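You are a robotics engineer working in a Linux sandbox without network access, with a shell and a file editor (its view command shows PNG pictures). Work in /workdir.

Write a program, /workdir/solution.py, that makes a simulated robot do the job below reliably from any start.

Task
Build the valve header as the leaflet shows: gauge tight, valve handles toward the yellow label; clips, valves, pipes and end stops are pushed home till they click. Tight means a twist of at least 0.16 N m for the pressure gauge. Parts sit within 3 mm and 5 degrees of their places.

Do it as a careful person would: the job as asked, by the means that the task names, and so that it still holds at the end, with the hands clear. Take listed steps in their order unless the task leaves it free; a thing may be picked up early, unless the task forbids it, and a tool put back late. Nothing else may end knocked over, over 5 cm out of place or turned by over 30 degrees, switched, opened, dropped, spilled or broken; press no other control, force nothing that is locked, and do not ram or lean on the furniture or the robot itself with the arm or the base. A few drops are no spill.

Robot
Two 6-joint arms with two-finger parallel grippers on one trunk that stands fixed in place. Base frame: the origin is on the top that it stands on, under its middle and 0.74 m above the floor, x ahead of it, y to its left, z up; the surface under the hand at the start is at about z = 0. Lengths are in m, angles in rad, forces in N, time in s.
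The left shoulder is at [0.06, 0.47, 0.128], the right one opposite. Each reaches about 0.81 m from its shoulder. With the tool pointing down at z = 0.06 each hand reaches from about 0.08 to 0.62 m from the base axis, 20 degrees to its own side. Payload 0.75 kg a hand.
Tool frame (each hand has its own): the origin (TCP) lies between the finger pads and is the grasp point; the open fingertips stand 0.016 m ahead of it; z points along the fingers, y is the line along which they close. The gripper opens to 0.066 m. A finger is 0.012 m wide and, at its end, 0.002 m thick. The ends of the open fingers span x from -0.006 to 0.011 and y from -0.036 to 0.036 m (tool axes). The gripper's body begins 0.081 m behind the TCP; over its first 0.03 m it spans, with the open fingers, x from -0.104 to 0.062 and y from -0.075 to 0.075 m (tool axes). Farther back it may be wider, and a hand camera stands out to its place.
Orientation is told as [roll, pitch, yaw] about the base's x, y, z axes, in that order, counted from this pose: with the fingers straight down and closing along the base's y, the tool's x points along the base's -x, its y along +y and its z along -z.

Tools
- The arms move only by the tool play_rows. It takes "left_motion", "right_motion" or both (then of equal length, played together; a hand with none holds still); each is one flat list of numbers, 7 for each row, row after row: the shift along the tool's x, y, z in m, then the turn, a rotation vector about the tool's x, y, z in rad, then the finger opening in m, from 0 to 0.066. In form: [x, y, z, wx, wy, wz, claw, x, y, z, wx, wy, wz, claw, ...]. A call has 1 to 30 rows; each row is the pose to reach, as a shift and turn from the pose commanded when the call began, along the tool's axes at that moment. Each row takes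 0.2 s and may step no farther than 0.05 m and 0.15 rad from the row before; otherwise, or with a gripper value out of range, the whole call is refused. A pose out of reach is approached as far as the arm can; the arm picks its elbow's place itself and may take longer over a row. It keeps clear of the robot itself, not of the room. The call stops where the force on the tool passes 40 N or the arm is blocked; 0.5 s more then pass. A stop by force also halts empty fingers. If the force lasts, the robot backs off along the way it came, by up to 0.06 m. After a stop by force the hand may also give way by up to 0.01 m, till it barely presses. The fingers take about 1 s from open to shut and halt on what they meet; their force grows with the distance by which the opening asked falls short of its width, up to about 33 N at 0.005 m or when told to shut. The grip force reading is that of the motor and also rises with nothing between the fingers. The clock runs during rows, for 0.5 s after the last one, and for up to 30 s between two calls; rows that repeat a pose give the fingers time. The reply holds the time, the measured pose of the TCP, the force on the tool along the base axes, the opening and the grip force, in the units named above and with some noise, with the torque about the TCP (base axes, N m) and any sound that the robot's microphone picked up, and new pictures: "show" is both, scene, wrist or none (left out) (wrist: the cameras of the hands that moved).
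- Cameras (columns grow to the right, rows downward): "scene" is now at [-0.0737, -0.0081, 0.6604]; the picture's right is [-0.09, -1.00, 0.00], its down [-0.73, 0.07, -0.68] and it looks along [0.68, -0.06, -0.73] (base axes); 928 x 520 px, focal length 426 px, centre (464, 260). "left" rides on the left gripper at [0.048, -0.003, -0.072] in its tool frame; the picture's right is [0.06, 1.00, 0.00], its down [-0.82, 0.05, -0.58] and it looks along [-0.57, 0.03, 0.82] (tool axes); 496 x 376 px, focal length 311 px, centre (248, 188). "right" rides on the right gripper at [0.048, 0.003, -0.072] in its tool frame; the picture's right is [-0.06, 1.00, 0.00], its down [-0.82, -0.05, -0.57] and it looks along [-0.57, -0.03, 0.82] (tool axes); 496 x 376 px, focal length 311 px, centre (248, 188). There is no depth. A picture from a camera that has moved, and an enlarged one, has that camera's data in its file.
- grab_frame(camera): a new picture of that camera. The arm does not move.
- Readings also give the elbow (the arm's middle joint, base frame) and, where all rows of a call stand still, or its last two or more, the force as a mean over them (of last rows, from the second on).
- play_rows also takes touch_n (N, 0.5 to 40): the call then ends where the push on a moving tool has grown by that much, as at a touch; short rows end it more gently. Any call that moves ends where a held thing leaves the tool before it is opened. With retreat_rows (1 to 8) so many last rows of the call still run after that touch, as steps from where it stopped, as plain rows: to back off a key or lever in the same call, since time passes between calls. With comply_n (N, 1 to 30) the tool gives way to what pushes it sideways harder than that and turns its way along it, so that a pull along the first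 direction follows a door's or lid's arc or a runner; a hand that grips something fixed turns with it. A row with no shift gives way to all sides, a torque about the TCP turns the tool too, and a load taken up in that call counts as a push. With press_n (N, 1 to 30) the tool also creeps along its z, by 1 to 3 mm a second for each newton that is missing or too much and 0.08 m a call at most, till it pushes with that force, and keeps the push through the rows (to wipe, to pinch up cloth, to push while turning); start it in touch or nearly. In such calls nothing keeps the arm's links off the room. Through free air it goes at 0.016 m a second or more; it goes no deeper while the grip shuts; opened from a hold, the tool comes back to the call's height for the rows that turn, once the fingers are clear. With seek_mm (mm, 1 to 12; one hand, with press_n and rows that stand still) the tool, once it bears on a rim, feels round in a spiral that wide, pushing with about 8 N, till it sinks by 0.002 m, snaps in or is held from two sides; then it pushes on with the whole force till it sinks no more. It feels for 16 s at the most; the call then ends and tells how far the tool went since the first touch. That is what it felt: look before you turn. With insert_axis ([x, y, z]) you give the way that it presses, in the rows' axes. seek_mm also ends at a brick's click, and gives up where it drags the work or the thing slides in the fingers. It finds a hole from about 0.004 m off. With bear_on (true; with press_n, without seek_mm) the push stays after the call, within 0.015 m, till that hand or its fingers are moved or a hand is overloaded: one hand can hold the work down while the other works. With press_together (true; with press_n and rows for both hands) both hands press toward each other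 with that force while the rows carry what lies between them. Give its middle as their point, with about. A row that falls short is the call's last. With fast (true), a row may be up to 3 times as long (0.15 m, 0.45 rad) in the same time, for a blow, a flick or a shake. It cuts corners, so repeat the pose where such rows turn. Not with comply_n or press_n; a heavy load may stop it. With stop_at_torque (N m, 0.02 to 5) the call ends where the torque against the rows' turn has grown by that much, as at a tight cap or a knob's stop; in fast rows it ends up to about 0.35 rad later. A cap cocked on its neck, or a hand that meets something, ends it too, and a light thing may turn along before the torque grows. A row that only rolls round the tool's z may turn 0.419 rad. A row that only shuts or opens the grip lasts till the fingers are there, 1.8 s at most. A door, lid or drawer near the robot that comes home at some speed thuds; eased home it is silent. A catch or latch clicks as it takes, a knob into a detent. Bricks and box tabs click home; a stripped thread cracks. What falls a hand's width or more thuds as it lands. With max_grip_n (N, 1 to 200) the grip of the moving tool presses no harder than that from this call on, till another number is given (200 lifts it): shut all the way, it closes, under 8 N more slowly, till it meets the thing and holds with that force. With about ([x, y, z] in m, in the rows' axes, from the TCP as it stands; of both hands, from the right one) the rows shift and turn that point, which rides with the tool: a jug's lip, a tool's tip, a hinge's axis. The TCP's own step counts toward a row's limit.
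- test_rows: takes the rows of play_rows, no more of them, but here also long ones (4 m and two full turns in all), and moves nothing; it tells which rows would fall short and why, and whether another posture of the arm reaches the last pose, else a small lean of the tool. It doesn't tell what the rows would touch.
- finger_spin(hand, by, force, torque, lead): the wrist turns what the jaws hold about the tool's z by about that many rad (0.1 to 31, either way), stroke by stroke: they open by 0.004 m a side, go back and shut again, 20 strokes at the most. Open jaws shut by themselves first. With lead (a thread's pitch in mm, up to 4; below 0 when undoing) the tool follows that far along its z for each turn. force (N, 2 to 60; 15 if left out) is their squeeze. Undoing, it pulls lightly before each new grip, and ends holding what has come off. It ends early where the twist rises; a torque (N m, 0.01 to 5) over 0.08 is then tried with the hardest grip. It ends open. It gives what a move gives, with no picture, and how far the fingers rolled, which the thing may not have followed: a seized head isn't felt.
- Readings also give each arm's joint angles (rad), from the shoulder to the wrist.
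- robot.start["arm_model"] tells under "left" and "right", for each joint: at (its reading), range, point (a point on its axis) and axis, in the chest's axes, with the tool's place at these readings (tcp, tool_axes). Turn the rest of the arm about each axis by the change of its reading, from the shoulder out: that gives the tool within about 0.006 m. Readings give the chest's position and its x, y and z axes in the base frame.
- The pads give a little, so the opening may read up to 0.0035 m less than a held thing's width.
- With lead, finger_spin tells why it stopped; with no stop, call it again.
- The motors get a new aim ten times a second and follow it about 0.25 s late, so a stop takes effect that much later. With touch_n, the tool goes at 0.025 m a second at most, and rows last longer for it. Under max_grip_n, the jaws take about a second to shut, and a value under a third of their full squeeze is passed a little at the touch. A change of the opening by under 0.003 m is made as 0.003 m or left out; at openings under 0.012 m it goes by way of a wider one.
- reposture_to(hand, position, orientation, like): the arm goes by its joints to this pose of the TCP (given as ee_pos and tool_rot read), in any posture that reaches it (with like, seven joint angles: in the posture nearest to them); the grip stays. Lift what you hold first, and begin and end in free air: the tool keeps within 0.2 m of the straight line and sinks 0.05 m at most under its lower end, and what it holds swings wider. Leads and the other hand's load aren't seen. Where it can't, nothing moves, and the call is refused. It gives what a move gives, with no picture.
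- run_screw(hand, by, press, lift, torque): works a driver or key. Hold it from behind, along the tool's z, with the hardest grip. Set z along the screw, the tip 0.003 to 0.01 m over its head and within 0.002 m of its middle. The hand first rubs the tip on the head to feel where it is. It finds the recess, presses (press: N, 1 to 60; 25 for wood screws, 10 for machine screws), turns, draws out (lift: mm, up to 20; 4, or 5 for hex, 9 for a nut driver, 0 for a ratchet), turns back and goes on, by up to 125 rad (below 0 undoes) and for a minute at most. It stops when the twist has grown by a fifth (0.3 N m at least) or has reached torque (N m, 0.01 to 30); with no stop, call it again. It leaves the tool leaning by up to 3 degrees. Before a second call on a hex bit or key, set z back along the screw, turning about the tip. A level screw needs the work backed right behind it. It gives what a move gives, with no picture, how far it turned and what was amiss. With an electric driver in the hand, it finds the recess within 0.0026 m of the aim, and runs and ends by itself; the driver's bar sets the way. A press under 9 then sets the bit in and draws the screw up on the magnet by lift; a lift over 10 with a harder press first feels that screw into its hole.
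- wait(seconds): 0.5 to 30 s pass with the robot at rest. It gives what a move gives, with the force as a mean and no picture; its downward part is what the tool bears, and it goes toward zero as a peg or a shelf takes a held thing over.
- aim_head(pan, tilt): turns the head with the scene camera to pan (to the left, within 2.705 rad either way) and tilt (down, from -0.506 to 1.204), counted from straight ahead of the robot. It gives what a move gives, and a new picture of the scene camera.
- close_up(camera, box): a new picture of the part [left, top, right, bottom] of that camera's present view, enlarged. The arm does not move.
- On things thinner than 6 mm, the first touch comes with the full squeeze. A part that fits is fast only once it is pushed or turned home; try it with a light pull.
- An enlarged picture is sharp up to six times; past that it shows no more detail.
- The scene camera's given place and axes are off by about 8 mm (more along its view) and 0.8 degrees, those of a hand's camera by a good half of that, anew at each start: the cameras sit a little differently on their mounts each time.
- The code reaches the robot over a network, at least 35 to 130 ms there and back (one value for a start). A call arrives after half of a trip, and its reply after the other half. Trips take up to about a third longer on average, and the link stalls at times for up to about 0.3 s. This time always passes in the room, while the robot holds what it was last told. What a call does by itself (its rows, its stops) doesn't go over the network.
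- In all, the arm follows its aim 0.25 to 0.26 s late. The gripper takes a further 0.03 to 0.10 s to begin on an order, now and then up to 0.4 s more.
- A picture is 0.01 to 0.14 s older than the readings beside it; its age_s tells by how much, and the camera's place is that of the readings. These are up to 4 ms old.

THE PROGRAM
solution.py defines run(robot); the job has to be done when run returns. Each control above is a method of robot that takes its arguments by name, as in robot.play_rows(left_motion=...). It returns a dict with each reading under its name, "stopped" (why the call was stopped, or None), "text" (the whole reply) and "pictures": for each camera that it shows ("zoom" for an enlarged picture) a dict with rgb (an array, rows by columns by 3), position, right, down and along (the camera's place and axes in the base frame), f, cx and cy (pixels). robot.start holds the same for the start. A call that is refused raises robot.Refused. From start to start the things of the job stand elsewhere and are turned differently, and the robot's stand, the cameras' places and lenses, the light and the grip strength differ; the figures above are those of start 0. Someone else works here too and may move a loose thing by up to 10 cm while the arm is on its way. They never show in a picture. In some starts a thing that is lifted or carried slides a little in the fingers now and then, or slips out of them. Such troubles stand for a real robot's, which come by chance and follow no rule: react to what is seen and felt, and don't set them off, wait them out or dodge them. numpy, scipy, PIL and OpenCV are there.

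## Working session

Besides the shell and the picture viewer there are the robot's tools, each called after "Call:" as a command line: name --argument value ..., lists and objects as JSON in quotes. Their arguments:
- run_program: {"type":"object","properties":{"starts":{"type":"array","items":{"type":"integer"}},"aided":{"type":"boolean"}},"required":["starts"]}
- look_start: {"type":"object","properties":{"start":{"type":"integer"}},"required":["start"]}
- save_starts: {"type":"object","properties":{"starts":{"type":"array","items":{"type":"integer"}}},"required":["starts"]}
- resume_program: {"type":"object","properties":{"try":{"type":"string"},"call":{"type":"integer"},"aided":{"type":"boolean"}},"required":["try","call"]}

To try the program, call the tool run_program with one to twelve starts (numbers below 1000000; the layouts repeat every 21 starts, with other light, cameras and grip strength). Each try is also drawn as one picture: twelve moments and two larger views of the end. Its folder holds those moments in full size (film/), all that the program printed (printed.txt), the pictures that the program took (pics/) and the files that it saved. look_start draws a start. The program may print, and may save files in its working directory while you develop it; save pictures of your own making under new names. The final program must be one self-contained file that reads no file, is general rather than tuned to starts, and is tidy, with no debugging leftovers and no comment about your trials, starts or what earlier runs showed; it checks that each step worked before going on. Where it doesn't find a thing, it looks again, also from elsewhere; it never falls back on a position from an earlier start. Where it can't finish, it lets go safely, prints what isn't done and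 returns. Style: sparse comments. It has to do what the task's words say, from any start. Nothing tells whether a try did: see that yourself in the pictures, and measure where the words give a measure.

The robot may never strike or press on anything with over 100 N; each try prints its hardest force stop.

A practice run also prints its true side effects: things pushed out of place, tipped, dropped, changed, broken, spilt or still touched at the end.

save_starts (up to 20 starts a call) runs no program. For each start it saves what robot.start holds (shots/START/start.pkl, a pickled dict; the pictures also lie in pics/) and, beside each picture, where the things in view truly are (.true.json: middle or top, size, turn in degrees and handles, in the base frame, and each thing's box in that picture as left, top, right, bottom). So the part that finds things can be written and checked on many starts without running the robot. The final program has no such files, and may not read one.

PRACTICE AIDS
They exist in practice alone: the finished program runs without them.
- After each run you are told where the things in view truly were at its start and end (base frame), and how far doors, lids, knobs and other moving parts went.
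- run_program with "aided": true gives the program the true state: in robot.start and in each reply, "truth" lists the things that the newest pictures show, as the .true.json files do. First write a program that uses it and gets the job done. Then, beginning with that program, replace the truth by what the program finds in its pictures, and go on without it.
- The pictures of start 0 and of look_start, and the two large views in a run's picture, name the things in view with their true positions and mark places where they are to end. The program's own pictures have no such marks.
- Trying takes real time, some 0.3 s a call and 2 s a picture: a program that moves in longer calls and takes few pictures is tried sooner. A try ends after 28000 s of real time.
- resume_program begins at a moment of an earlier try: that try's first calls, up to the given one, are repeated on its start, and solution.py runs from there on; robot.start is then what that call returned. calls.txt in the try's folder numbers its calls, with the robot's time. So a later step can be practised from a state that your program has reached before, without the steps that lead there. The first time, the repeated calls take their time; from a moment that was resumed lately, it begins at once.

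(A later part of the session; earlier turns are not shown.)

```bash
cd /workdir; cat src/e_bench.py src/f_hand.py
```

```text
# ---------------------------------------------------------------- the bench

TABLE = np.array([[200., -600], [720, 600]])
FOUND = .42


class Bench:
    """Where everything is, as last seen."""

    def __init__(self):
        self.board = self.mount = None
        self.clutter = []
        self.parts = make_parts()

    def __getitem__(self, name):
        return next(p for p in self.parts if p.name == name)

    def base(self):
        return None if self.board is None else BOARD.at(self.board) + MOUNT.at(self.mount)

    def shape(self, *without):
        placed = [p.shape.at(p.T) for p in self.parts if p.T is not None and p not in without]
        return join([self.base()] + self.clutter + placed)

    def ground(self, p):
        if self.board is None:
            return BOARD_TOP
        x, y, _ = apply(inv(self.board), p)
        if abs(x) < 55 and abs(y) < 170:
            return BOARD_TOP + 16
        return BOARD_TOP * (BOARD_X[0] < x < BOARD_X[1] and abs(y) < BOARD_Y)

    def straddles(self, part, T):
        """Whether a part at T hangs so far over an edge that it may have tipped."""
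        c = part.centre(T)
        return len({self.ground(c + .6 * (p - c)) for p in apply(T, part.skin[::7])}) > 1

    def settled(self, part, T, ray):
        """The pose T, slid along the line of sight till the part lies on what is under it."""
        under = self.base().only(self.base().kind == BOX).near(part.centre(T), part.radius + 40)
        step = ray / abs(ray[2])
        P = apply(T, part.skin)
        for s in np.arange(P[:, 2].min() + 1, -30, -.5):
            if under.distance(P + s * step).min(initial=9) > -1.3:
                break
        return shifted(T, (s - 1) * step)


class Search:
    """Looks for a part in one view, by the colours that the known things leave unexplained."""

    def __init__(self, view, bench, part, hidden=None, near=None):
        self.view, self.bench, self.part, self.near = view, bench, part, near
        self.known = join([bench.shape(part), hidden])
        self.cell = max(1.4, part.radius / 22)
        far = view.depth(view.on_level(view.size / 2, 20)) if near is None else max(view.depth(near), 60)
        self.scale = max(1., self.cell * view.f / far)
        size = tuple(np.round(view.size / self.scale).astype(int))
        cells = (np.dstack(np.meshgrid(*map(np.arange, size))) + .5) * self.scale
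        P = view.on_level(cells, 25)[..., :2]
        table = (view.rays(cells)[..., 2] < 0) & (P > TABLE[0] - 60).all(-1) & (P < TABLE[1] + 80).all(-1) | (near is not None)
        self.maps = {s: cv2.resize(view.stuff[s], size, interpolation=cv2.INTER_AREA) * table for s in part.stuffs}
        self.free = np.ones(size[::-1], np.float32)
        if self.known is not None:
            k = self.known
            top = k.hulls()[..., 2].max(1)
            flat = (k.stuff == WOOD) | ((top < BOARD_TOP + 18) & (k.half.max(1) > 60) & (k.half.max(1) < 200))
            self.free -= view.paint(k.only(~flat), self.scale)
            for s in self.maps:
                same = (k.stuff == s) | ((s == GREY) & (k.stuff == BLACK))
                self.maps[s] *= self.free * (1 - cv2.dilate(view.paint(k.only(same), self.scale), np.ones((3, 3))))
        self.any = np.max(list(self.maps.values()), 0)

    def seeds(self):
        view, near, blur = self.view, self.near, self.part.radius / self.cell / 2.5
        heat = np.prod([cv2.GaussianBlur(m, (0, 0), blur) for m in self.maps.values()], 0) ** (1 / len(self.maps))
        if len(self.maps) == 1:
            heat = heat - cv2.GaussianBlur(self.any, (0, 0), 2.5 * blur)
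        rows, columns = np.nonzero((heat == cv2.dilate(heat, np.ones((int(3 * blur) | 1,) * 2))) & (heat > .02))
        out = []
        for i in np.argsort(-heat[rows, columns]):
            uv = (np.array([columns[i], rows[i]]) + .5) * self.scale - .5
            p = view.on_level(uv, 25)
            if view.rays(uv)[2] < 0 and (p[:2] > TABLE[0]).all() and (p[:2] < TABLE[1] + 15).all():
                if near is None or norm((p - near)[:2]) < self.part.radius + 15:
                    out.append(uv)
        return out[:4]

    def match(self, T, reach):
        """How well the colours agree with the part at T, at the best shift within reach cells."""
        view, shape = self.view, self.part.shape.at(T)
        uv = (view.project(shape.hulls().reshape(-1, 3)) + .5) / self.scale - .5
        lo = np.maximum(np.floor(uv.min(0)) - 3, -reach).astype(int)
        hi = np.minimum(np.ceil(uv.max(0)) + 4, np.array(self.free.shape[::-1]) + reach).astype(int)
        if (hi - lo).min() < 4:
            return -1., np.zeros(2)
        grid = np.dstack(np.meshgrid(np.arange(lo[0], hi[0]), np.arange(lo[1], hi[1])))
        first, far = shape.cast(view.eye, view.eye + view.rays((grid.reshape(-1, 2) + .5) * self.scale - .5))
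        label = np.where(np.isfinite(far), shape.stuff[first], -1).reshape(grid.shape[:2])
        inside = (label >= 0) & (label < WOOD)
        rim = (cv2.dilate((label >= 0).astype(np.uint8), np.ones((7, 7))) > 0) & (label < 0)

        def total(image, template):
            window = cv2.warpAffine(image, np.c_[np.eye(2), reach - lo], tuple(hi - lo + 2 * reach), flags=cv2.INTER_NEAREST)
            return cv2.matchTemplate(window, template.astype(np.float32), cv2.TM_CCORR)

        score = sum(total(m, label == s) for s, m in self.maps.items()) - .25 * total(self.free, inside)
        shown = inside.sum() if reach else .3 * inside.sum() + .7 * total(self.free, inside)
        score = score / (shown + 1) - .6 * total(self.any, rim) / (rim.sum() + 1)
        _, best, _, at = cv2.minMaxLoc(score.astype(np.float32))
        return best, (np.array(at) - reach) * self.scale

    def placed(self, rest, uv):
        height = self.part.centre(rest)[2]
        level = self.bench.ground(self.view.on_level(uv, BOARD_TOP + height))
        return shifted(rest, self.view.on_level(uv, level + height) - height * Z)

    def polish(self, T, shift=2., spin=7.):
        """The part's pose near T, and how sure that is."""
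        part, view = self.part, self.view
        tilt = 10 if self.bench.straddles(part, T) and part.radius < 100 else 1.5
        S = leeway([shift, shift, .3], [tilt, tilt, spin])
        fit = Fit([view], part.shape, T, S, self.known, part.middle, tries=200)
        return fit.score + .6 * self.match(fit.T, 0)[0] - .002 * fit.x @ fit.x, fit.T

    def find(self, keep=2):
        step = 7.5 if self.part.radius > 100 else 15
        guesses = []
        for uv in self.seeds():
            for rest in self.part.lying(step):
                score, shift = self.match(self.placed(rest, uv), 16)
                guesses.append((score, self.placed(rest, uv + shift)))
        guesses.sort(key=lambda g: -g[0])
        chosen = []
        for score, T in guesses:
            alike = [C for C in chosen if norm(C[2, :3] - T[2, :3]) < .1]
            if score > max(.08, .55 * guesses[0][0]) and len(alike) < keep and all(unlike(self.part, T, C) > 1 for C in chosen):
                chosen.append(T)
        return max((self.polish(T, self.cell * 1.5, step / 2) for T in chosen), key=lambda f: f[0], default=(0., None))


def unlike(part, A, B):
    """How far two poses of a part differ; 1 is 10 mm or 35 degrees."""
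    turned = np.arccos(np.clip((np.einsum('ij,nij->n', A[:3, :3], (B @ part.twins)[:, :3, :3]).max() - 1) / 2, -1, 1))
    return max(norm(part.centre(A) - part.centre(B)) / 10, turned / (35 * DEG))


# ---------------------------------------------------------------- one arm

SAG = np.array([0, 45, 23, 90, 60, 0]) * 1e-3
PLAY = np.array([5, 7, 7, 2.5, 2.6, 8]) * 1e-3
RUB = np.array([0, .26, .25, 0, 0, 0])
STIFFNESS = np.array([150, 195, 215, 50, 70, 15]) * 1e3
HEAVY, LOADED_REACH = 3., 650.
WRIST_DRAG, TIGHT = .16, .42
MIDDLE = np.array([425., 0, 14])


class Trouble(Exception):
    """A step went wrong and has to be looked at anew."""


def park_pose(side):
    return pose([350, -540 * side, 270], DOWN)


class Hand:
    """One arm. Joint angles are as read, poses are true ones, by what the hand camera has shown."""

    def __init__(self, robot, side):
        self.robot, self.side = robot, side
        self.name = 'left' if side == LEFT else 'right'
        self.take(robot.start)
        self.aim, self.opening = self.read, OPEN
        self.lens, self.gain = lens(side), 1.
        self.trim = np.zeros((2, 6))
        self.held, self.grip, self.span, self.firm, self.load = None, None, 0., False, 0.
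        self.heard, self.astray = '', False
        # joint offsets, the bench's shift and turn, and what is left at the tool
        self.error = np.zeros(16)
        self.doubt = np.diag(np.r_[[2 * DEG] * 6, 8, 8, 5, .5 * DEG, [1] * 3, [.35 * DEG] * 3] ** 2)
        self.seen_at = self.q

    def take(self, reply):
        get = lambda key: np.array(reply[f'{self.name}_{key}'], float)
        self.read = pose(get('ee_pos') * 1e3, Rotation.from_euler('xyz', get('tool_rot')).as_matrix() @ DOWN)
        self.q = inverse(self.side, self.read)[0]
        self.width, self.force, self.torque = float(get('width')) * 1e3, get('force'), get('torque')
        self.reply = reply

    def frames(self, error):
        return shifted(turn(error[9] * Z, MIDDLE), error[6:9]), pose(error[10:13], rot(error[13:]))

    def pose(self, q=None, error=None):
        error = self.error if error is None else error
        world, tool = self.frames(error)
        return world @ forward(self.side, (self.q if q is None else q) + error[:6]) @ tool

    def solve(self, T):
        """Joint angles for tool poses, and the room that is left to the limits (below 0 is out of reach)."""
        world, tool = self.frames(self.error)
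        q, short = inverse(self.side, inv(world) @ T @ inv(tool))
        q = q - self.error[:6]
        q[..., 3::2] = (q[..., 3::2] + PI) % (2 * PI) - PI
        return q, np.minimum(q - LOW, HIGH - q).min(-1) - short / 100

    def points(self, q, opening):
        return apply(self.frames(self.error)[0], arm_points(self.side, q + self.error[:6], opening))

    def shape(self, T=None):
        T = self.pose() if T is None else T
        _, wrist, elbow = links(self.side, self.q + self.error[:6])
        arm = [rod(32, -20, norm(b - a), BLACK, a, unit(b - a)) for a, b in ((wrist, elbow), (elbow, shoulder(self.side)))]
        return (finger_shape(self.width) + GRIPPER).at(T) + Shape(arm)

    def slope(self, q):
        T = self.pose(q)
        return np.array([np.r_[gap(T, self.pose(q, self.error + e))] for e in 1e-5 * np.eye(16)]).T * 1e5

    def leeway(self):
        """How far the tool may be from where it is thought to be, after the way since the last look."""
        fade = np.exp(-norm(self.q - self.seen_at) / 1.5)
        self.seen_at = self.q
        self.error[10:] *= fade
        keep = np.r_[np.ones(10), np.full(6, fade)]
        self.doubt = self.doubt * np.outer(keep, keep) + np.diag((1 - keep ** 2) * np.r_[np.zeros(10), [1] * 3, [.35 * DEG] * 3] ** 2)
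        H = self.slope(self.q)
        return np.linalg.cholesky(H @ self.doubt @ H.T + np.diag([.5] * 3 + [.2 * DEG] * 3) ** 2)

    def correct(self, T, cov):
        for _ in range(2):
            H = self.slope(self.q)
            K = self.doubt @ H.T @ np.linalg.inv(H @ self.doubt @ H.T + cov)
            if _ == 0:
                before = self.error
            self.error = before + K @ (np.r_[gap(self.pose(), T)] + H @ (self.error - before))
        self.doubt = self.doubt - K @ H @ self.doubt

    def command(self, q, way, force):
        """What to ask of the soft joints so that they come to q, going this way and exerting this force."""
        T = forward(self.side, q[:, None] + 1e-4 * np.eye(7, 6, -1))
        tip, body = T[..., :3, 3], T[..., 2, 3] - 100 * T[..., 2, 2]
        lever = (body[:, :1] - body[:, 1:]) * 10
        torque = np.einsum('nji,ni->nj', (tip[:, 1:] - tip[:, :1]) * 1e4, np.broadcast_to(force + self.load * Z, (len(q), 3)))
        trim = self.trim.mean(0) + way * (self.trim[1] - self.trim[0]) / 2
        twist = torque / STIFFNESS - SAG * lever
        return q + twist + way * (PLAY + RUB * np.abs(twist)) + trim

    def send(self, aims, opening=None, **options):
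        """Plays commanded poses; tells why the robot stopped, if it did."""
        self.opening = self.opening if opening is None else float(np.clip(opening, 0, OPEN))
        rows, last = [], self.aim
        for T in aims:
            v, w = gap(last, T)
            n = int(max(norm(v) / 48, norm(w) / .145)) + 1
            rows += [blend(last, T, i / n) for i in range(1, n)] + [T]
            last = T
        for i in range(0, len(rows), 30):
            steps = [inv(self.aim) @ T for T in rows[i:i + 30]]
            motion = [float(v) for D in steps for v in (*D[:3, 3] / 1e3, *rotvec(D), self.opening / 1e3)]
            reply = self.robot.play_rows(**{self.name + '_motion': motion}, **options)
            self.take(reply)
            self.heard += str(reply.get('heard', ''))
            self.aim = rows[i:i + 30][-1]
            why = reply['stopped'] or next((key for key in reply if 'out of reach' in key), None)
            if why:
                if 'left the tool' in why:
                    self.lose()
                self.aim, self.astray = self.pushing(0), True
                return why

    def follow(self, path, opening=None, learn=True, **options):
        """Goes along joint angles and leaves the joints at rest in the middle of their friction."""
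        path = np.array(path)
        steps = np.diff(np.vstack([self.q, path]), axis=0)
        way = np.zeros_like(steps)
        for i, step in enumerate(steps):
            way[i] = np.where(np.abs(step) > 2e-4, np.sign(step), way[i - 1])
        moved = np.abs(path - self.q).max(0) > 4e-4
        way *= moved
        self.trim *= np.exp(-np.abs(steps).sum(0).max() / 2)
        rows = np.vstack([path, path[-1], path[-1]]), np.vstack([way, way[-1], 0 * way[-1]])
        why = self.send(forward(self.side, self.command(*rows, np.zeros(3))), opening, **options)
        if why:
            raise Trouble(why)
        if learn:
            miss = np.clip(path[-1] - self.q, -.012, .012) * moved
            self.trim += miss * np.where(way[-1] == np.array([[-1], [1]]), .6, .3)

    def straight(self, T, step=25., start=None):
        start = self.pose() if start is None else start
        v, w = gap(start, T)
        n = int(max(norm(v) / step, norm(w) * 250 / step)) + 1
        q, room = self.solve(np.array([blend(start, T, (i + 1) / n) for i in range(n)]))
        if room.min() < -.05 or np.abs(np.diff(np.vstack([self.solve(start)[0], q]), axis=0)).max() > 1:
            raise Trouble('out of reach')
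        return q

    def slide(self, T, step=25., **options):
        self.follow(self.straight(T, step), **options)

    def reach(self, T, step, within=1.5):
        """Slides to a pose, and once more if the joints came to rest beside it."""
        for _ in range(2):
            self.slide(T, step)
            if norm((T - self.pose())[:3, 3]) < within:
                break

    def pushing(self, force):
        """The command with which the arm, where it stands, pushes straight down with a force."""
        lever = jacobian(self.side, self.q)[2]
        way = -np.sign(lever * force) * (np.abs(lever) > 30)
        return forward(self.side, self.command(self.q[None], way, -force * Z)[0])

    def bear(self, force):
        return self.send([self.pushing(force)] * 2)

    def stir(self, T, radius):
        """Rubs what it holds round in a circle about a pose."""
        turns = np.arange(1, 25) * PI / 8
        circle = [shifted(T, radius * min(1, a / (PI / 2)) * heading(a)) for a in turns]
        self.follow(self.solve(np.array(circle))[0], learn=False)

    def twist(self, by):
        """Rolls the tool clockwise till it meets a firm twist; tells by how much the twist has grown."""
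        felt = lambda: -self.torque @ self.read[:3, 2]
        self.send([self.aim @ turn(.1 * Z)])
        left = by - .1
        while left > .01:
            step = min(left, .03 if felt() > WRIST_DRAG + .1 else .6)
            self.send([self.aim @ turn(step * s * Z) for s in np.linspace(0, 1, int(step / .11) + 2)[1:]], stop_at_torque=.45)
            left -= step
            if felt() > WRIST_DRAG + TIGHT:
                break
        return felt() - WRIST_DRAG

    def raised(self, q, by):
        """Joint angles with the tool higher by so much, and nearer to the shoulder if need be."""
        T = self.pose(q)
        for inward in (0, .3, .7, 1.2):
            up, room = self.solve(shifted(T, by * (Z + inward * unit((shoulder(self.side) - T[:3, 3]) * [1, 1, 0]))))
            if room > 0 and np.abs(up - q).max() < 1.2 and up[2] > (BENT if self.load > HEAVY else min(q[2] - .05, .8)):
                return up
        return q - np.array([0, by / 500, 0, 0, 0, 0])

    def rise(self, by):
        self.follow(np.linspace(self.q, self.raised(self.q, by), int(by / 5) + 2)[1:])

    def lift(self, height):
        T = shifted(self.pose(), height * Z)
        for _ in range(3):
            self.slide(T, 8)
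            if self.pose()[2, 3] > T[2, 3] - 5:
                return
        raise Trouble('the load does not come up')

    def jaws(self, opening, **options):
        why = self.send([self.aim] * 2, opening, **options)
        if why:
            raise Trouble(why)

    def parked(self):
        return norm((self.pose() - park_pose(self.side))[:3, 3]) < 60

    def lose(self):
        if self.held is not None:
            self.held.T = None
        self.held, self.load = None, 0.

    def rest_at(self, q):
        """Goes to joint angles that lie in free air, which also makes sure of the commanded pose."""
        self.trim[:] = 0
        q = self.command(q[None], 0, 0)[0]
        self.aim, self.astray = forward(self.side, q), False
        turns = Rotation.from_matrix(self.aim[:3, :3] @ DOWN).as_euler('xyz')
        self.take(self.robot.reposture_to(hand=self.name, position=list(self.aim[:3, 3] / 1e3), orientation=list(turns),
                                          like=list(np.insert(q, 2, 0))))

    def view(self, around=None, radius=0):
        """A picture by the hand camera, enlarged on a ball if one is given."""
        if around is None:
            picture = self.robot.grab_frame(camera=self.name)['pictures'][self.name]
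        else:
            picture = enlarge(self.robot, self.name, self.pose() @ self.lens, self.wide, around, radius, 3)
        view = View(picture, self.gain)
        self.q = inverse(self.side, view.told @ inv(lens(self.side)))[0]
        view.T = self.pose() @ self.lens
        return view


def enlarge(robot, camera, T, wide, around, radius, most):
    L = apply(inv(T), around)
    centre = wide.centre + wide.f * L[:2] / L[2]
    half = wide.size / 2 * np.clip(2 * radius * wide.f / L[2] / wide.size[1], 1 / most, 1)
    centre = np.clip(centre, half, wide.size - half)
    return robot.close_up(camera=camera, box=[int(round(v)) for v in np.r_[centre - half, centre + half]])['pictures']['zoom']
```

```bash
cd /workdir; cat src/g_plan.py src/h_eyes.py
```

```text
# ---------------------------------------------------------------- grips and plans

PAD, TIP = np.array([3., 0, 7]), np.array([3., 0, 15])
BACK, SPARE, SNUG = 55., 12., 7.
REGRIP = 6.


class Grips:
    """Tool poses in a part's axes, as kinds by twins, with their widths and costs; firm ones will do to fit it."""

    def __init__(self, part):
        rows = []
        for centre, across, width, cost, firm, *shallow in self.pinches(part):
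            along = unit(np.cross(across, -Z if abs(across[2]) < .9 else X))
            base = np.c_[along, across, np.cross(along, across)]
            for pitch in np.arange(-180, 180, 7.5 if part.kind == 'valve' else 11.25):
                for flip in (0, PI)[:1 if part.round and abs(across[2]) < .9 else 2]:
                    R = base @ rot(pitch * DEG * Y) @ rot(flip * Z)
                    rows.append((pose(centre - R @ (PAD + sum(shallow) * Z), R), width, cost, firm))
        T, self.width, self.cost, self.firm = (np.array(a) for a in zip(*rows))
        free = np.ones(len(T), bool)
        for back in (0, 8, 18, 32):
            P = hand_points(T @ pose(-back * Z), np.minimum(self.width + SPARE, OPEN))
            free &= (part.shape.distance(P.reshape(-1, 3)).min(0).reshape(len(T), -1) - HAND[:, 4] - WARY[:len(HAND)] / 2).min(1) > .3
        faces = np.array([(x, s, 15 - b, .1 * b + 1.3) for b in (-2, 2, 6, 12, 20, 30) for s in (-1, 1)
                          for x in np.linspace(-3.5 - .36 * b, 9.5 + .25 * b, 5)])
        P = np.tile(faces[:, :3], (len(T), 1, 1))
        P[..., 1] *= self.width[:, None] / 2 + faces[:, 3]
        P = P @ np.swapaxes(T[:, :3, :3], 1, 2) + T[:, None, :3, 3]
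        free &= part.shape.distance(P.reshape(-1, 3)).min(0).reshape(len(T), -1).min(1) > 0
        self.width, self.cost, self.firm = self.width[free], self.cost[free], self.firm[free]
        self.T = part.twins @ T[free, None]

    @staticmethod
    def pinches(part):
        p = lambda *v: np.array(v, float)
        if part.kind == 'header':
            yield from ((p(0, y, 1), X, 25.4, 0, True) for y in (-5,))
            yield from ((p(0, -23, 27.5), heading(a * DEG), 15.8, 3, True) for a in range(0, 180, 15))
        elif part.kind == 'clip':
            yield p(0, 0, 12), X, 45, 0, True
            yield p(0, 0, 15), Y, 20, 1.5, False
            yield from ((p(0, 0, 15), heading((90 + a) * DEG), 20 + .65 * abs(a), 2 + abs(a) / 10, False) for a in (-32, -16, 16, 32))
        elif part.kind == 'gauge':
            yield p(.8, 0, 45), Y, 50, 0, True
            yield p(.8, 0, 50), X, 22.5, 0, True
            yield from ((p(.8, 0, 45), rot(a * DEG * X) @ Y, 50, abs(a) / 30, True) for a in (-50, -25, 25, 50))
            yield from ((p(0, 0, 8), heading(a * DEG), 21.4, 4, False) for a in (60, 90, 120))
        elif part.kind == 'valve':
            yield from ((p(0, 0, 31) + 6.6 * heading(a * DEG), heading(a * DEG), 37.3, 0, True) for a in (-16.3, 0, 16.3))
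            yield from ((p(0, 0, z), Y, 23, .5, True) for z in (24, 38))
            yield from ((p(0, 0, z), heading(a * DEG), 24, 2.5, z > 31) for z in (6, 55) for a in range(15, 180, 30))
            yield p(0, 0, 31), Z, 62, 4, False
        elif part.kind == 'pipe':
            yield from ((p(0, 0, z), Y, 16, cost, True) for z, cost in ((55, 0), (70, .3)))
        else:
            yield from ((p(0, 0, z), Y, 24, cost, True) for z, cost in ((12.5, 0), (8, .5)))
            yield p(0, 0, 11), Z, 22, 2, False
            yield p(0, 0, 16), Y, 24, 3, False, 4


def clearance(obstacles, P, radii, reach=25.):
    """Least gap between balls (poses by balls by 3) and the obstacles or the table, for each pose."""
    least = np.minimum(P[..., 2] - radii, reach)
    lo, hi = obstacles.hulls().min(1), obstacles.hulls().max(1)
    flat, r = P.reshape(-1, 3), np.broadcast_to(radii, P.shape[:-1]).ravel()
    least = least.ravel()
    pad = (r + reach)[:, None]
    upper, lower = flat + pad, flat - pad
    for k in np.flatnonzero((lo < upper.max(0)).all(1) & (hi > lower.min(0)).all(1)):
        i = np.flatnonzero(upper[:, 1] > lo[k, 1])
        i = i[(lower[i] < hi[k]).all(1) & (upper[i] > lo[k]).all(1)]
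        if len(i):
            least[i] = np.minimum(least[i], obstacles.only([k]).distance(flat[i])[0] - r[i])
    return least.reshape(P.shape[:-1]).min(-1)


def lift_of(part):
    return {'header': 36., 'pipe': 28., 'valve': 28.}.get(part.kind, 22.)


class Planner:
    """Finds the grips, and the places to put a part down between them, that bring it to a goal."""

    def __init__(self, bench, hands, part, goals, extra=(), avoid=()):
        self.bench, self.hands, self.part, self.avoid = bench, hands, part, avoid
        self.obstacles = bench.shape(part)
        self.grips = part.grips = getattr(part, 'grips', None) or Grips(part)
        self.goals, self.extra = goals, list(extra)
        self.finish = np.min([self.table(T, True) for T in goals], 0) + np.where(self.grips.firm, 0, np.inf)
        self.places = None

    def rate(self, hand, tools, widths, exact, level=0., first=False, look=False):
        """Cost of holding the part, and of coming and going, with each of these tool poses."""
        cost = np.full(len(tools), np.inf)
        i = np.flatnonzero(tools[:, 2, 2] < .3)
        poses = np.array([tools[i], tools[i] @ pose(-BACK * Z), pose(lift_of(self.part) * Z) @ tools[i]])
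        q, room = hand.solve(poses)
        room = np.where(np.abs(q - q[0]).max((0, 2)) < 1, room.min(0), -1)
        if self.part.weight > HEAVY:
            room = np.minimum(room, (LOADED_REACH + 105 * first - stretch(hand.side, tools[i, :3, 3])) / 250)
            room = np.minimum(room, q[::2, :, 2].min(0) - BENT + .3 * first)
        keep = np.flatnonzero(room > 0)
        opening = np.minimum(widths[i[keep]] + SNUG, OPEN)
        gaps = (hand_points(poses[0, keep], opening)[..., 2] - (RADII + WARY)[:len(HAND)]).min(1, initial=99) - level
        keep, opening, gaps = keep[gaps > -1], opening[gaps > -1], gaps[gaps > -1]
        if exact and len(keep):
            path = np.array([q[0, keep] + s * (q[n, keep] - q[0, keep]) for n, s in ((1, 0), (1, .2), (1, .5), (1, 1), (2, 1))])
            gaps = clearance(self.obstacles, hand.points(path, opening), RADII + WARY, 6).min(0)
        i, room, lean = i[keep], room[keep], np.arccos(-tools[i[keep], 2, 2])
        tight = 2 * ramp(gaps, 3, 0) + 6 * ramp(gaps, 0, -2)
        cost[i] = np.where(gaps > -2, tight + 4 * ramp(room, .4, 0) ** 2 + .7 * lean ** 2, np.inf)
        if look:
            cost += 4 * ramp(tools[:, 2, :3] @ hand.lens[:3, 2], -.65, -.1)
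        else:
            cost[i] += 3 * ramp(q[0, keep, 2], 1.15, .7)
        return cost

    def costs(self, hand, T, exact, first=False, look=True):
        g = self.grips
        level = 0 if exact else apply(T, self.part.skin)[:, 2].min()
        return self.rate(hand, (T @ g.T).reshape(-1, 4, 4), np.repeat(g.width, g.T.shape[1]), exact, level, first, look).reshape(g.T.shape[:2])

    def table(self, T, exact, look=False):
        return np.array([self.costs(hand, T, exact, False, look).min(1) for hand in self.hands])

    def free_places(self):
        bench, part = self.bench, self.part
        tall = self.obstacles.only(self.obstacles.hulls()[..., 2].max(1) > BOARD_TOP + 3)
        spots = np.array([(x, y, 0.) for x in np.arange(300, 601, 20) for y in np.arange(-480, 481, 20)])
        spots[:, 2] = [bench.ground(p) for p in spots]
        margin = min(part.radius, 40) + 22
        level = [all(bench.ground(p + margin * heading(a)) == p[2] for a in np.arange(8) * PI / 4) for p in spots]
        space = tall.distance(spots + 12 * Z).min(0)
        merit = np.where(level & (space > margin - 5) & (spots[:, 2] <= BOARD_TOP), np.minimum(space, 75), -np.inf)
        merit -= ramp(np.hypot(spots[:, 0] - 60, np.abs(spots[:, 1]) - 470), 480, 720) * 25
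        if part.T is not None:
            merit -= np.linalg.norm(spots - part.centre(), axis=1) / 40
        out = list(self.extra)
        for _ in range(7):
            best = spots[merit.argmax()]
            if merit.max() == -np.inf:
                break
            merit[np.linalg.norm(spots - best, axis=1) < 110] = -np.inf
            for rest in part.lying(15 if part.kind in ('valve', 'header') else 30, True):
                T = shifted(rest, best)
                P = apply(T, part.skin[::3])
                if self.stays(rest) and tall.distance(P).min() > 8 and not bench.straddles(part, T):
                    out.append(T)
        return out

    def stays(self, rest):
        upright = rest[2, 2] > .9
        return {'header': upright, 'pipe': False}.get(self.part.kind, True)

    def survey_places(self):
        if self.places is None:
            self.places = self.free_places()
            self.exact = np.zeros(len(self.places), bool)
            self.tables = np.array([self.table(T, False) for T in self.places]).reshape(-1, *self.finish.shape)
            rolls = [self.part.round and abs(T[2, 2]) < .5 or self.part.kind in ('valve', 'gauge') and abs(T[2, 2]) > .9 for T in self.places]
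            self.toll = REGRIP + 1.5 * np.array(rolls)

    def onward(self):
        """The cost from each place on, and from each grip on."""
        held = self.finish + self.grips.cost
        lying = np.full(len(self.places), np.inf)
        for _ in range(3 * bool(self.places)):
            lying = (self.tables + held).min((1, 2)) + self.toll
            held = np.minimum(self.finish, (self.tables + lying[:, None, None]).min(0)) + self.grips.cost
        return lying, held

    def confirmed(self, place, lying, held):
        """Checks the places of the best plan from this place on for obstacles; true if all had been checked."""
        for _ in range(4):
            if not self.exact[place]:
                self.tables[place], self.exact[place] = self.table(self.places[place], True), True
                return False
            h, c = np.unravel_index((self.tables[place] + held).argmin(), held.shape)
            via = self.tables[:, h, c] + lying
            if self.finish[h, c] <= via.min():
                break
            place = via.argmin()
        return True

    def pick(self):
        """The hand, the tool's pose in the part's axes and the width for the next grip."""
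        g, part = self.grips, self.part
        first = np.array([self.costs(hand, part.T, True, True) for hand in self.hands])
        for side, T in self.avoid:
            D = np.linalg.norm((part.T @ g.T - T)[..., :3, :3], axis=(-1, -2))
            first[[hand.side for hand in self.hands].index(side)] += 2.5 * np.exp(-(D / .5) ** 2)
        held = self.finish + g.cost
        if (first.min(2) + held).min() > REGRIP + 1:
            self.survey_places()
            while self.places:
                lying, held = self.onward()
                h, c = np.unravel_index((first.min(2) + held).argmin(), held.shape)
                via = self.tables[:, h, c] + lying
                if self.finish[h, c] <= via.min() or self.confirmed(via.argmin(), lying, held):
                    break
        total = first + held[..., None]
        h, c, t = np.unravel_index(total.argmin(), total.shape)
        self.total = total.min()
        if not np.isfinite(self.total):
            raise Trouble(f'no grip brings the {part.name} to its place')
        return self.hands[h], g.T[c, t], g.width[c], g.firm[c]

    def put(self, hand, firm):
        """Where to take the held part, as which twin, and whether that is a goal."""
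        def best(T, exact):
            poses = T @ self.part.twins
            level = 0 if exact else apply(T, self.part.skin)[:, 2].min()
            cost = self.rate(hand, poses @ hand.grip, np.full(len(poses), hand.width), exact, level)
            cost += .1 * np.abs(hand.solve(poses @ hand.grip)[0] - hand.q).max(1)
            return cost.min(), T, self.part.twins[cost.argmin()]

        cost, *goal = min((best(T, True) for T in self.goals), key=lambda b: b[0])
        cost += 0 if firm else np.inf
        if cost > REGRIP + 2:
            self.survey_places()
            found = [best(T, False) for T in self.places]
            checked = set()
            while self.places:
                lying, held = self.onward()
                via = np.array([f[0] for f in found]) + lying
                i = int(via.argmin())
                if not via[i] < cost:
                    break
                if i not in checked:
                    found[i] = best(self.places[i], True)
                    checked.add(i)
                elif self.confirmed(i, lying, held):
                    return *found[i][1:], False
        if not np.isfinite(cost):
            raise Trouble(f'no way on with the {self.part.name} as it is held')
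        return *goal, True


def route(hand, goal, obstacles, opening):
    """Joint angles along a free way to the goal, arched as high as it needs to be."""
    def gaps(path):
        least = clearance(obstacles, hand.points(path, opening), RADII + WARY)
        if hand.held is None:
            return least
        T = hand.pose(path) @ inv(hand.grip)
        P = hand.held.skin[::3] @ np.swapaxes(T[:, :3, :3], 1, 2) + T[:, None, :3, 3]
        return np.minimum(least, clearance(obstacles, P, 1.))

    def spaced(corners, step):
        fine = np.concatenate([np.linspace(a, b, 40, endpoint=False) for a, b in zip(corners, corners[1:])] + [corners[-1:]])
        P = hand.points(fine, opening)[:, [0, len(HAND) - 4, len(HAND) - 1]]
        way = np.r_[0, np.cumsum(np.linalg.norm(np.diff(P, axis=0), axis=-1).max(1) + 1e-6)]
        at = np.linspace(0, way[-1], int(way[-1] / step) + 2)
        return np.array([np.interp(at, way, joint) for joint in fine.T]).T, np.minimum(at, way[-1] - at)

    start = hand.q
    heights = [hand.pose(q)[2, 3] for q in (start, goal)]
    ways = [[start, goal]]
    for top in np.arange(min(heights) + 30, 380, 35):
        a, b = (hand.raised(q, max(top - z, 15)) for q, z in zip((start, goal), heights))
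        ways += [[start, a, b, goal], [start, a, (a + b) / 2 - [0, .25, 0, 0, 0, 0], b, goal]]
    for _ in range(40):
        a, b = (hand.raised(q, RNG.uniform(20, 200)) for q in (start, goal))
        ways.append([start, a, np.clip((a + b) / 2 + RNG.normal(size=6) * [.3, .25, .25, .5, .4, .8], LOW + .58 * np.eye(6)[2], HIGH), b, goal])
    ends = np.minimum(gaps(np.array([start, goal])).min(), 6) - 3
    best = -np.inf, None
    for corners in ways:
        path, far = spaced(corners, 12)
        margin = (gaps(path) - np.minimum(ends + far / 5, 16)).min()
        best = max(best, (margin, corners), key=lambda b: b[0])
        if margin > 0:
            break
    if best[0] < -8:
        raise Trouble('no free way')
    path, _ = spaced(best[1], 8)
    at, i = [], 0
    while i < len(path) - 1:
        i += int(np.clip(1 + min(i, len(path) - 1 - i) / 2.5, 1, 5 if hand.held is None else 4))
        at.append(min(i, len(path) - 1))
    return path[at]


# ---------------------------------------------------------------- looking

class Eyes:
    """Keeps the bench and the hands' true poses up to date from pictures."""

    def __init__(self, robot, bench, hands):
        self.robot, self.bench, self.hands = robot, bench, hands
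        self.gain, self.fix = 1., np.eye(4)

    def arms(self):
        return join([hand.shape() for hand in self.hands])

    def scene(self, around, radius):
        view = View(enlarge(self.robot, 'scene', self.wide.T, self.wide, around, radius, 6), self.gain)
        view.T = self.fix @ view.told
        return view

    def tiles(self):
        return [self.scene(np.array([450., y, 20]), 165) for y in (230, -230)]

    def find_bench(self):
        """Finds the mount and what stands about, and by them how the scene camera sits."""
        bench, mount = self.bench, Part('mount', MOUNT, (0, 0, 16), (Z,))
        mount.stuffs = [WHITE]
        for pan, tilt in ((0, .85), (0, .8), (.08, .9), (-.08, .85)):
            picture = self.robot.aim_head(pan=pan, tilt=tilt)['pictures']['scene']
            self.wide, self.fix = View(picture), np.eye(4)
            self.gain = white_balance(self.scene(MIDDLE, 120).raw)
            self.wide, tiles = View(picture, self.gain), self.tiles()
            score, T = Search(self.wide, Bench(), mount).find()
            if T is not None:
                T = pose([T[0, 3], T[1, 3], BOARD_TOP], frame(Z, T[:3, 0] * np.sign(T[0, 0])))
                fit = Fit([self.wide], BOARD + MOUNT, T, leeway(8, 1.5))
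                fit = Fit(tiles, BOARD + MOUNT, fit.T, leeway(3, .3))
                if fit.score > .25:
                    break
        else:
            raise Trouble('the mount is not to be seen')
        bench.board = bench.mount = pose([*fit.T[:2, 3], BOARD_TOP], frame(Z, fit.T[:3, 0]))
        self.fix = bench.board @ inv(fit.T)
        for view in tiles + [self.wide]:
            view.T = self.fix @ view.told
        stands = [Fit([self.wide], LEAFLET, pose([x, y, 0]), leeway([12, 12, .5], [.1, .1, 3]), tries=200)
                  for x in (165, 195) for y in range(-120, 181, 25)]
        bench.clutter = [LEAFLET.at(max(stands, key=lambda f: f.score).T)]
        score, T = Search(self.wide, bench, Part('tray', TRAY, (0, 0, 13), (Z,))).find()
        if score > .25:
            bench.clutter.append(TRAY.at(T))
        self.survey(tiles)

    def spot(self, view, part, hidden, T=None, enough=.75):
        """Looks for a part in a view, first where it is thought to be."""
        search = Search(view, self.bench, part, hidden, None if T is None else part.centre(T))
        found = (0., None) if T is None else search.polish(T, 3)
        if found[0] < enough:
            score, A = search.find()
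            if score > found[0] + .12 * (T is not None and A is not None and unlike(part, A, T) > 1):
                return score, A
        return found

    def ends(self, view, part, T, hidden):
        """The pose T as the twin nearest to the known one; a valve's ends are told by its collars and handle."""
        twins = [np.eye(4), UPEND[part.kind]] if part.kind == 'valve' else part.twins
        if part.T is None:
            part.lead = 0.
        else:
            twins = [A @ B for A in twins for B in (np.eye(4), UPEND['pipe'])] if part.kind == 'pipe' else twins
            T = max(T @ np.array(twins), key=lambda A: np.trace(A[:3, :3].T @ part.T[:3, :3]))
        if part.kind != 'valve':
            return T
        others = self.bench.shape(part).near(part.centre(T), 90) + hidden
        S = leeway([1, 1, .3], [1.5, 1.5, 2])
        fits = [Fit([view], part.shape, T @ A, S, others, part.middle, tries=150) for A in twins]
        lead = part.lead + fits[0].score - fits[1].score
        part.lead = abs(lead)
        return fits[lead < 0].T

    def note(self, part, T, eye):
        part.T = T if part.kind == 'pipe' and T[2, 2] > .9 else self.bench.settled(part, T, part.centre(T) - eye)

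    def in_holder(self, part):
        return self.bench.board @ pose([HOLDER_X[part.colour], 235, 0])

    def survey(self, tiles=None):
        """Looks for all loose parts with the scene camera."""
        tiles, hidden = tiles or self.tiles(), self.arms()
        loose = [p for p in self.bench.parts if not p.home and all(hand.held is not p for hand in self.hands)]
        lost = []
        for part in loose:
            T = self.in_holder(part) if part.T is None and part.kind == 'pipe' else part.T
            if T is None:
                lost.append(part)
                continue
            view = min(tiles, key=lambda v: norm(v.project(part.centre(T)) - v.size / 2))
            score, T = Search(view, self.bench, part, hidden).polish(T)
            if score < FOUND:
                part.T = None
                lost.append(part)
            elif part.T is None:
                part.T = T
        for part in lost:
            found = sorted((self.spot(view, part, hidden) for view in tiles), key=lambda f: -f[0])
            for score, T in found:
                if score > .2 and self.inspect(part, T):
                    break

    def inspect(self, part, T):
        """A close look with the scene camera at where a part may be."""
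        view = self.scene(part.centre(T), part.radius + 25)
        search = Search(view, self.bench, part, self.arms(), part.centre(T))
        score, T = max(search.polish(T, 3), search.find(), key=lambda f: f[0])
        if score > FOUND:
            self.note(part, self.ends(view, part, T, self.arms()), view.eye)
        return score > FOUND

    def carried(self, hand):
        shape = finger_shape(hand.width).at(hand.pose())
        return shape + (hand.held and hand.held.shape.at(hand.pose() @ inv(hand.grip)))

    def locate(self, hand, view=None, without=None):
        """Corrects the hand's pose by what its camera shows of the bench."""
        view = view or hand.view()
        T, S = hand.pose(), hand.leeway()
        view.T = T @ hand.lens
        world = self.bench.shape(hand.held, without).near(T[:3, 3], 450)
        rough = np.abs(S[:3]).max() > 4
        fits = [Fit([view], world, np.eye(4), S, self.carried(hand), T[:3, 3], tries=1200 if rough else 400) for _ in range(1 + 2 * rough)]
        fit = max(fits, key=lambda f: f.score)
        if fit.score > .2 and fit.count > 40:
            hand.correct(inv(fit.T) @ T, 4 * fit.cov + np.diag([.3] * 3 + [.1 * DEG] * 3) ** 2)
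            view.T = hand.pose() @ hand.lens
        return view

    def calibrate(self, hand, shots):
        """From pictures with joint angles and openings: how the camera sits on the hand, then the arm's errors."""
        hand.gain = white_balance(np.concatenate([picture['rgb'] for picture, _, _ in shots]))
        views = [View(picture, hand.gain) for picture, _, _ in shots]
        fingers = [finger_shape(width, False) for _, _, width in shots]
        for view in views:
            view.T = lens(hand.side)
        shifts = [Fit([view], shape, np.eye(4), leeway(5, .2)).T[:3, 3] for view, shape in zip(views, fingers)]
        T, S = pose(np.median(shifts, 0)), leeway(1.5, .3)
        for view, shape in zip(views, fingers):
            fit = Fit([view], shape, T, S, search=False)
            T, S = fit.T, np.linalg.cholesky(2 * fit.cov)
        hand.lens, hand.wide = inv(T) @ lens(hand.side), views[0]
        now = hand.q, hand.width
        for view, (_, hand.q, hand.width) in zip(views, shots):
            self.locate(hand, view)
        hand.q, hand.width = now

    def refit_grip(self, hand, view, wide=1.):
        """Finds how the held part sits in the fingers."""
        part, T = hand.held, hand.pose()
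        others = finger_shape(hand.width).at(T) + GRIPPER.at(T) + self.bench.shape(part).near(T[:3, 3], 120)
        fits = []
        for factor in (wide, 2, 3.5):
            S = leeway(np.array([2.5, .6, 2.5]) * factor, np.array([2.5, 7, 2.5]) * factor, T)
            fits.append(Fit([view], part.shape, T @ inv(hand.grip), S, others, apply(hand.grip, PAD)))
            if fits[-1].score > .3:
                break
        fit = max(fits, key=lambda f: f.score - .02 * fits.index(f))
        if fit.score > .22:
            hand.grip = inv(fit.T) @ T
        return fit

    def check_grip(self, hand):
        part = hand.held
        return self.refit_grip(hand, hand.view(part.centre(hand.pose() @ inv(hand.grip)), part.radius + 8)).score

    def held_pose(self, hand, spot, reach):
        """The held part's pose against what lies within reach of a spot, seen from the hand, then from the head."""
        part = hand.held
        target = self.bench.shape(part).near(spot, reach + 30)
        target = target.only(target.stuff != WOOD)
        near = hand.view(spot + 6 * Z, max(reach, 45))
        tool = hand.pose()
        grip = self.refit_grip(hand, near, .5)
        T = tool @ inv(hand.grip)
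        aim = Fit([near], target, np.eye(4), leeway(1.2, .3), self.carried(hand), spot, tries=250)
        cov = moved_cov(grip.cov, spot - grip.about) * 2 + np.diag([.3] * 3 + [.2 * DEG] * 3) ** 2
        if aim.score > .2:
            T, tool, cov = inv(aim.T) @ T, inv(aim.T) @ tool, cov + 2 * aim.cov
        else:
            cov = cov + aim.S @ aim.S.T
        far = self.scene(spot + 15 * Z, reach + 20)
        arms = hand.other.shape() + hand.shape(tool)
        sight = Fit([far], target, np.eye(4), leeway(1.5, .1), arms + part.shape.at(T), spot, tries=250)
        if sight.score > .2:
            far.T = inv(sight.T) @ far.T
            fit = Fit([far], part.shape, T, np.linalg.cholesky(cov), arms + target, apply(inv(T), spot), tries=250)
            if fit.score > .2:
                T = fit.T
        return T, grip.score
```

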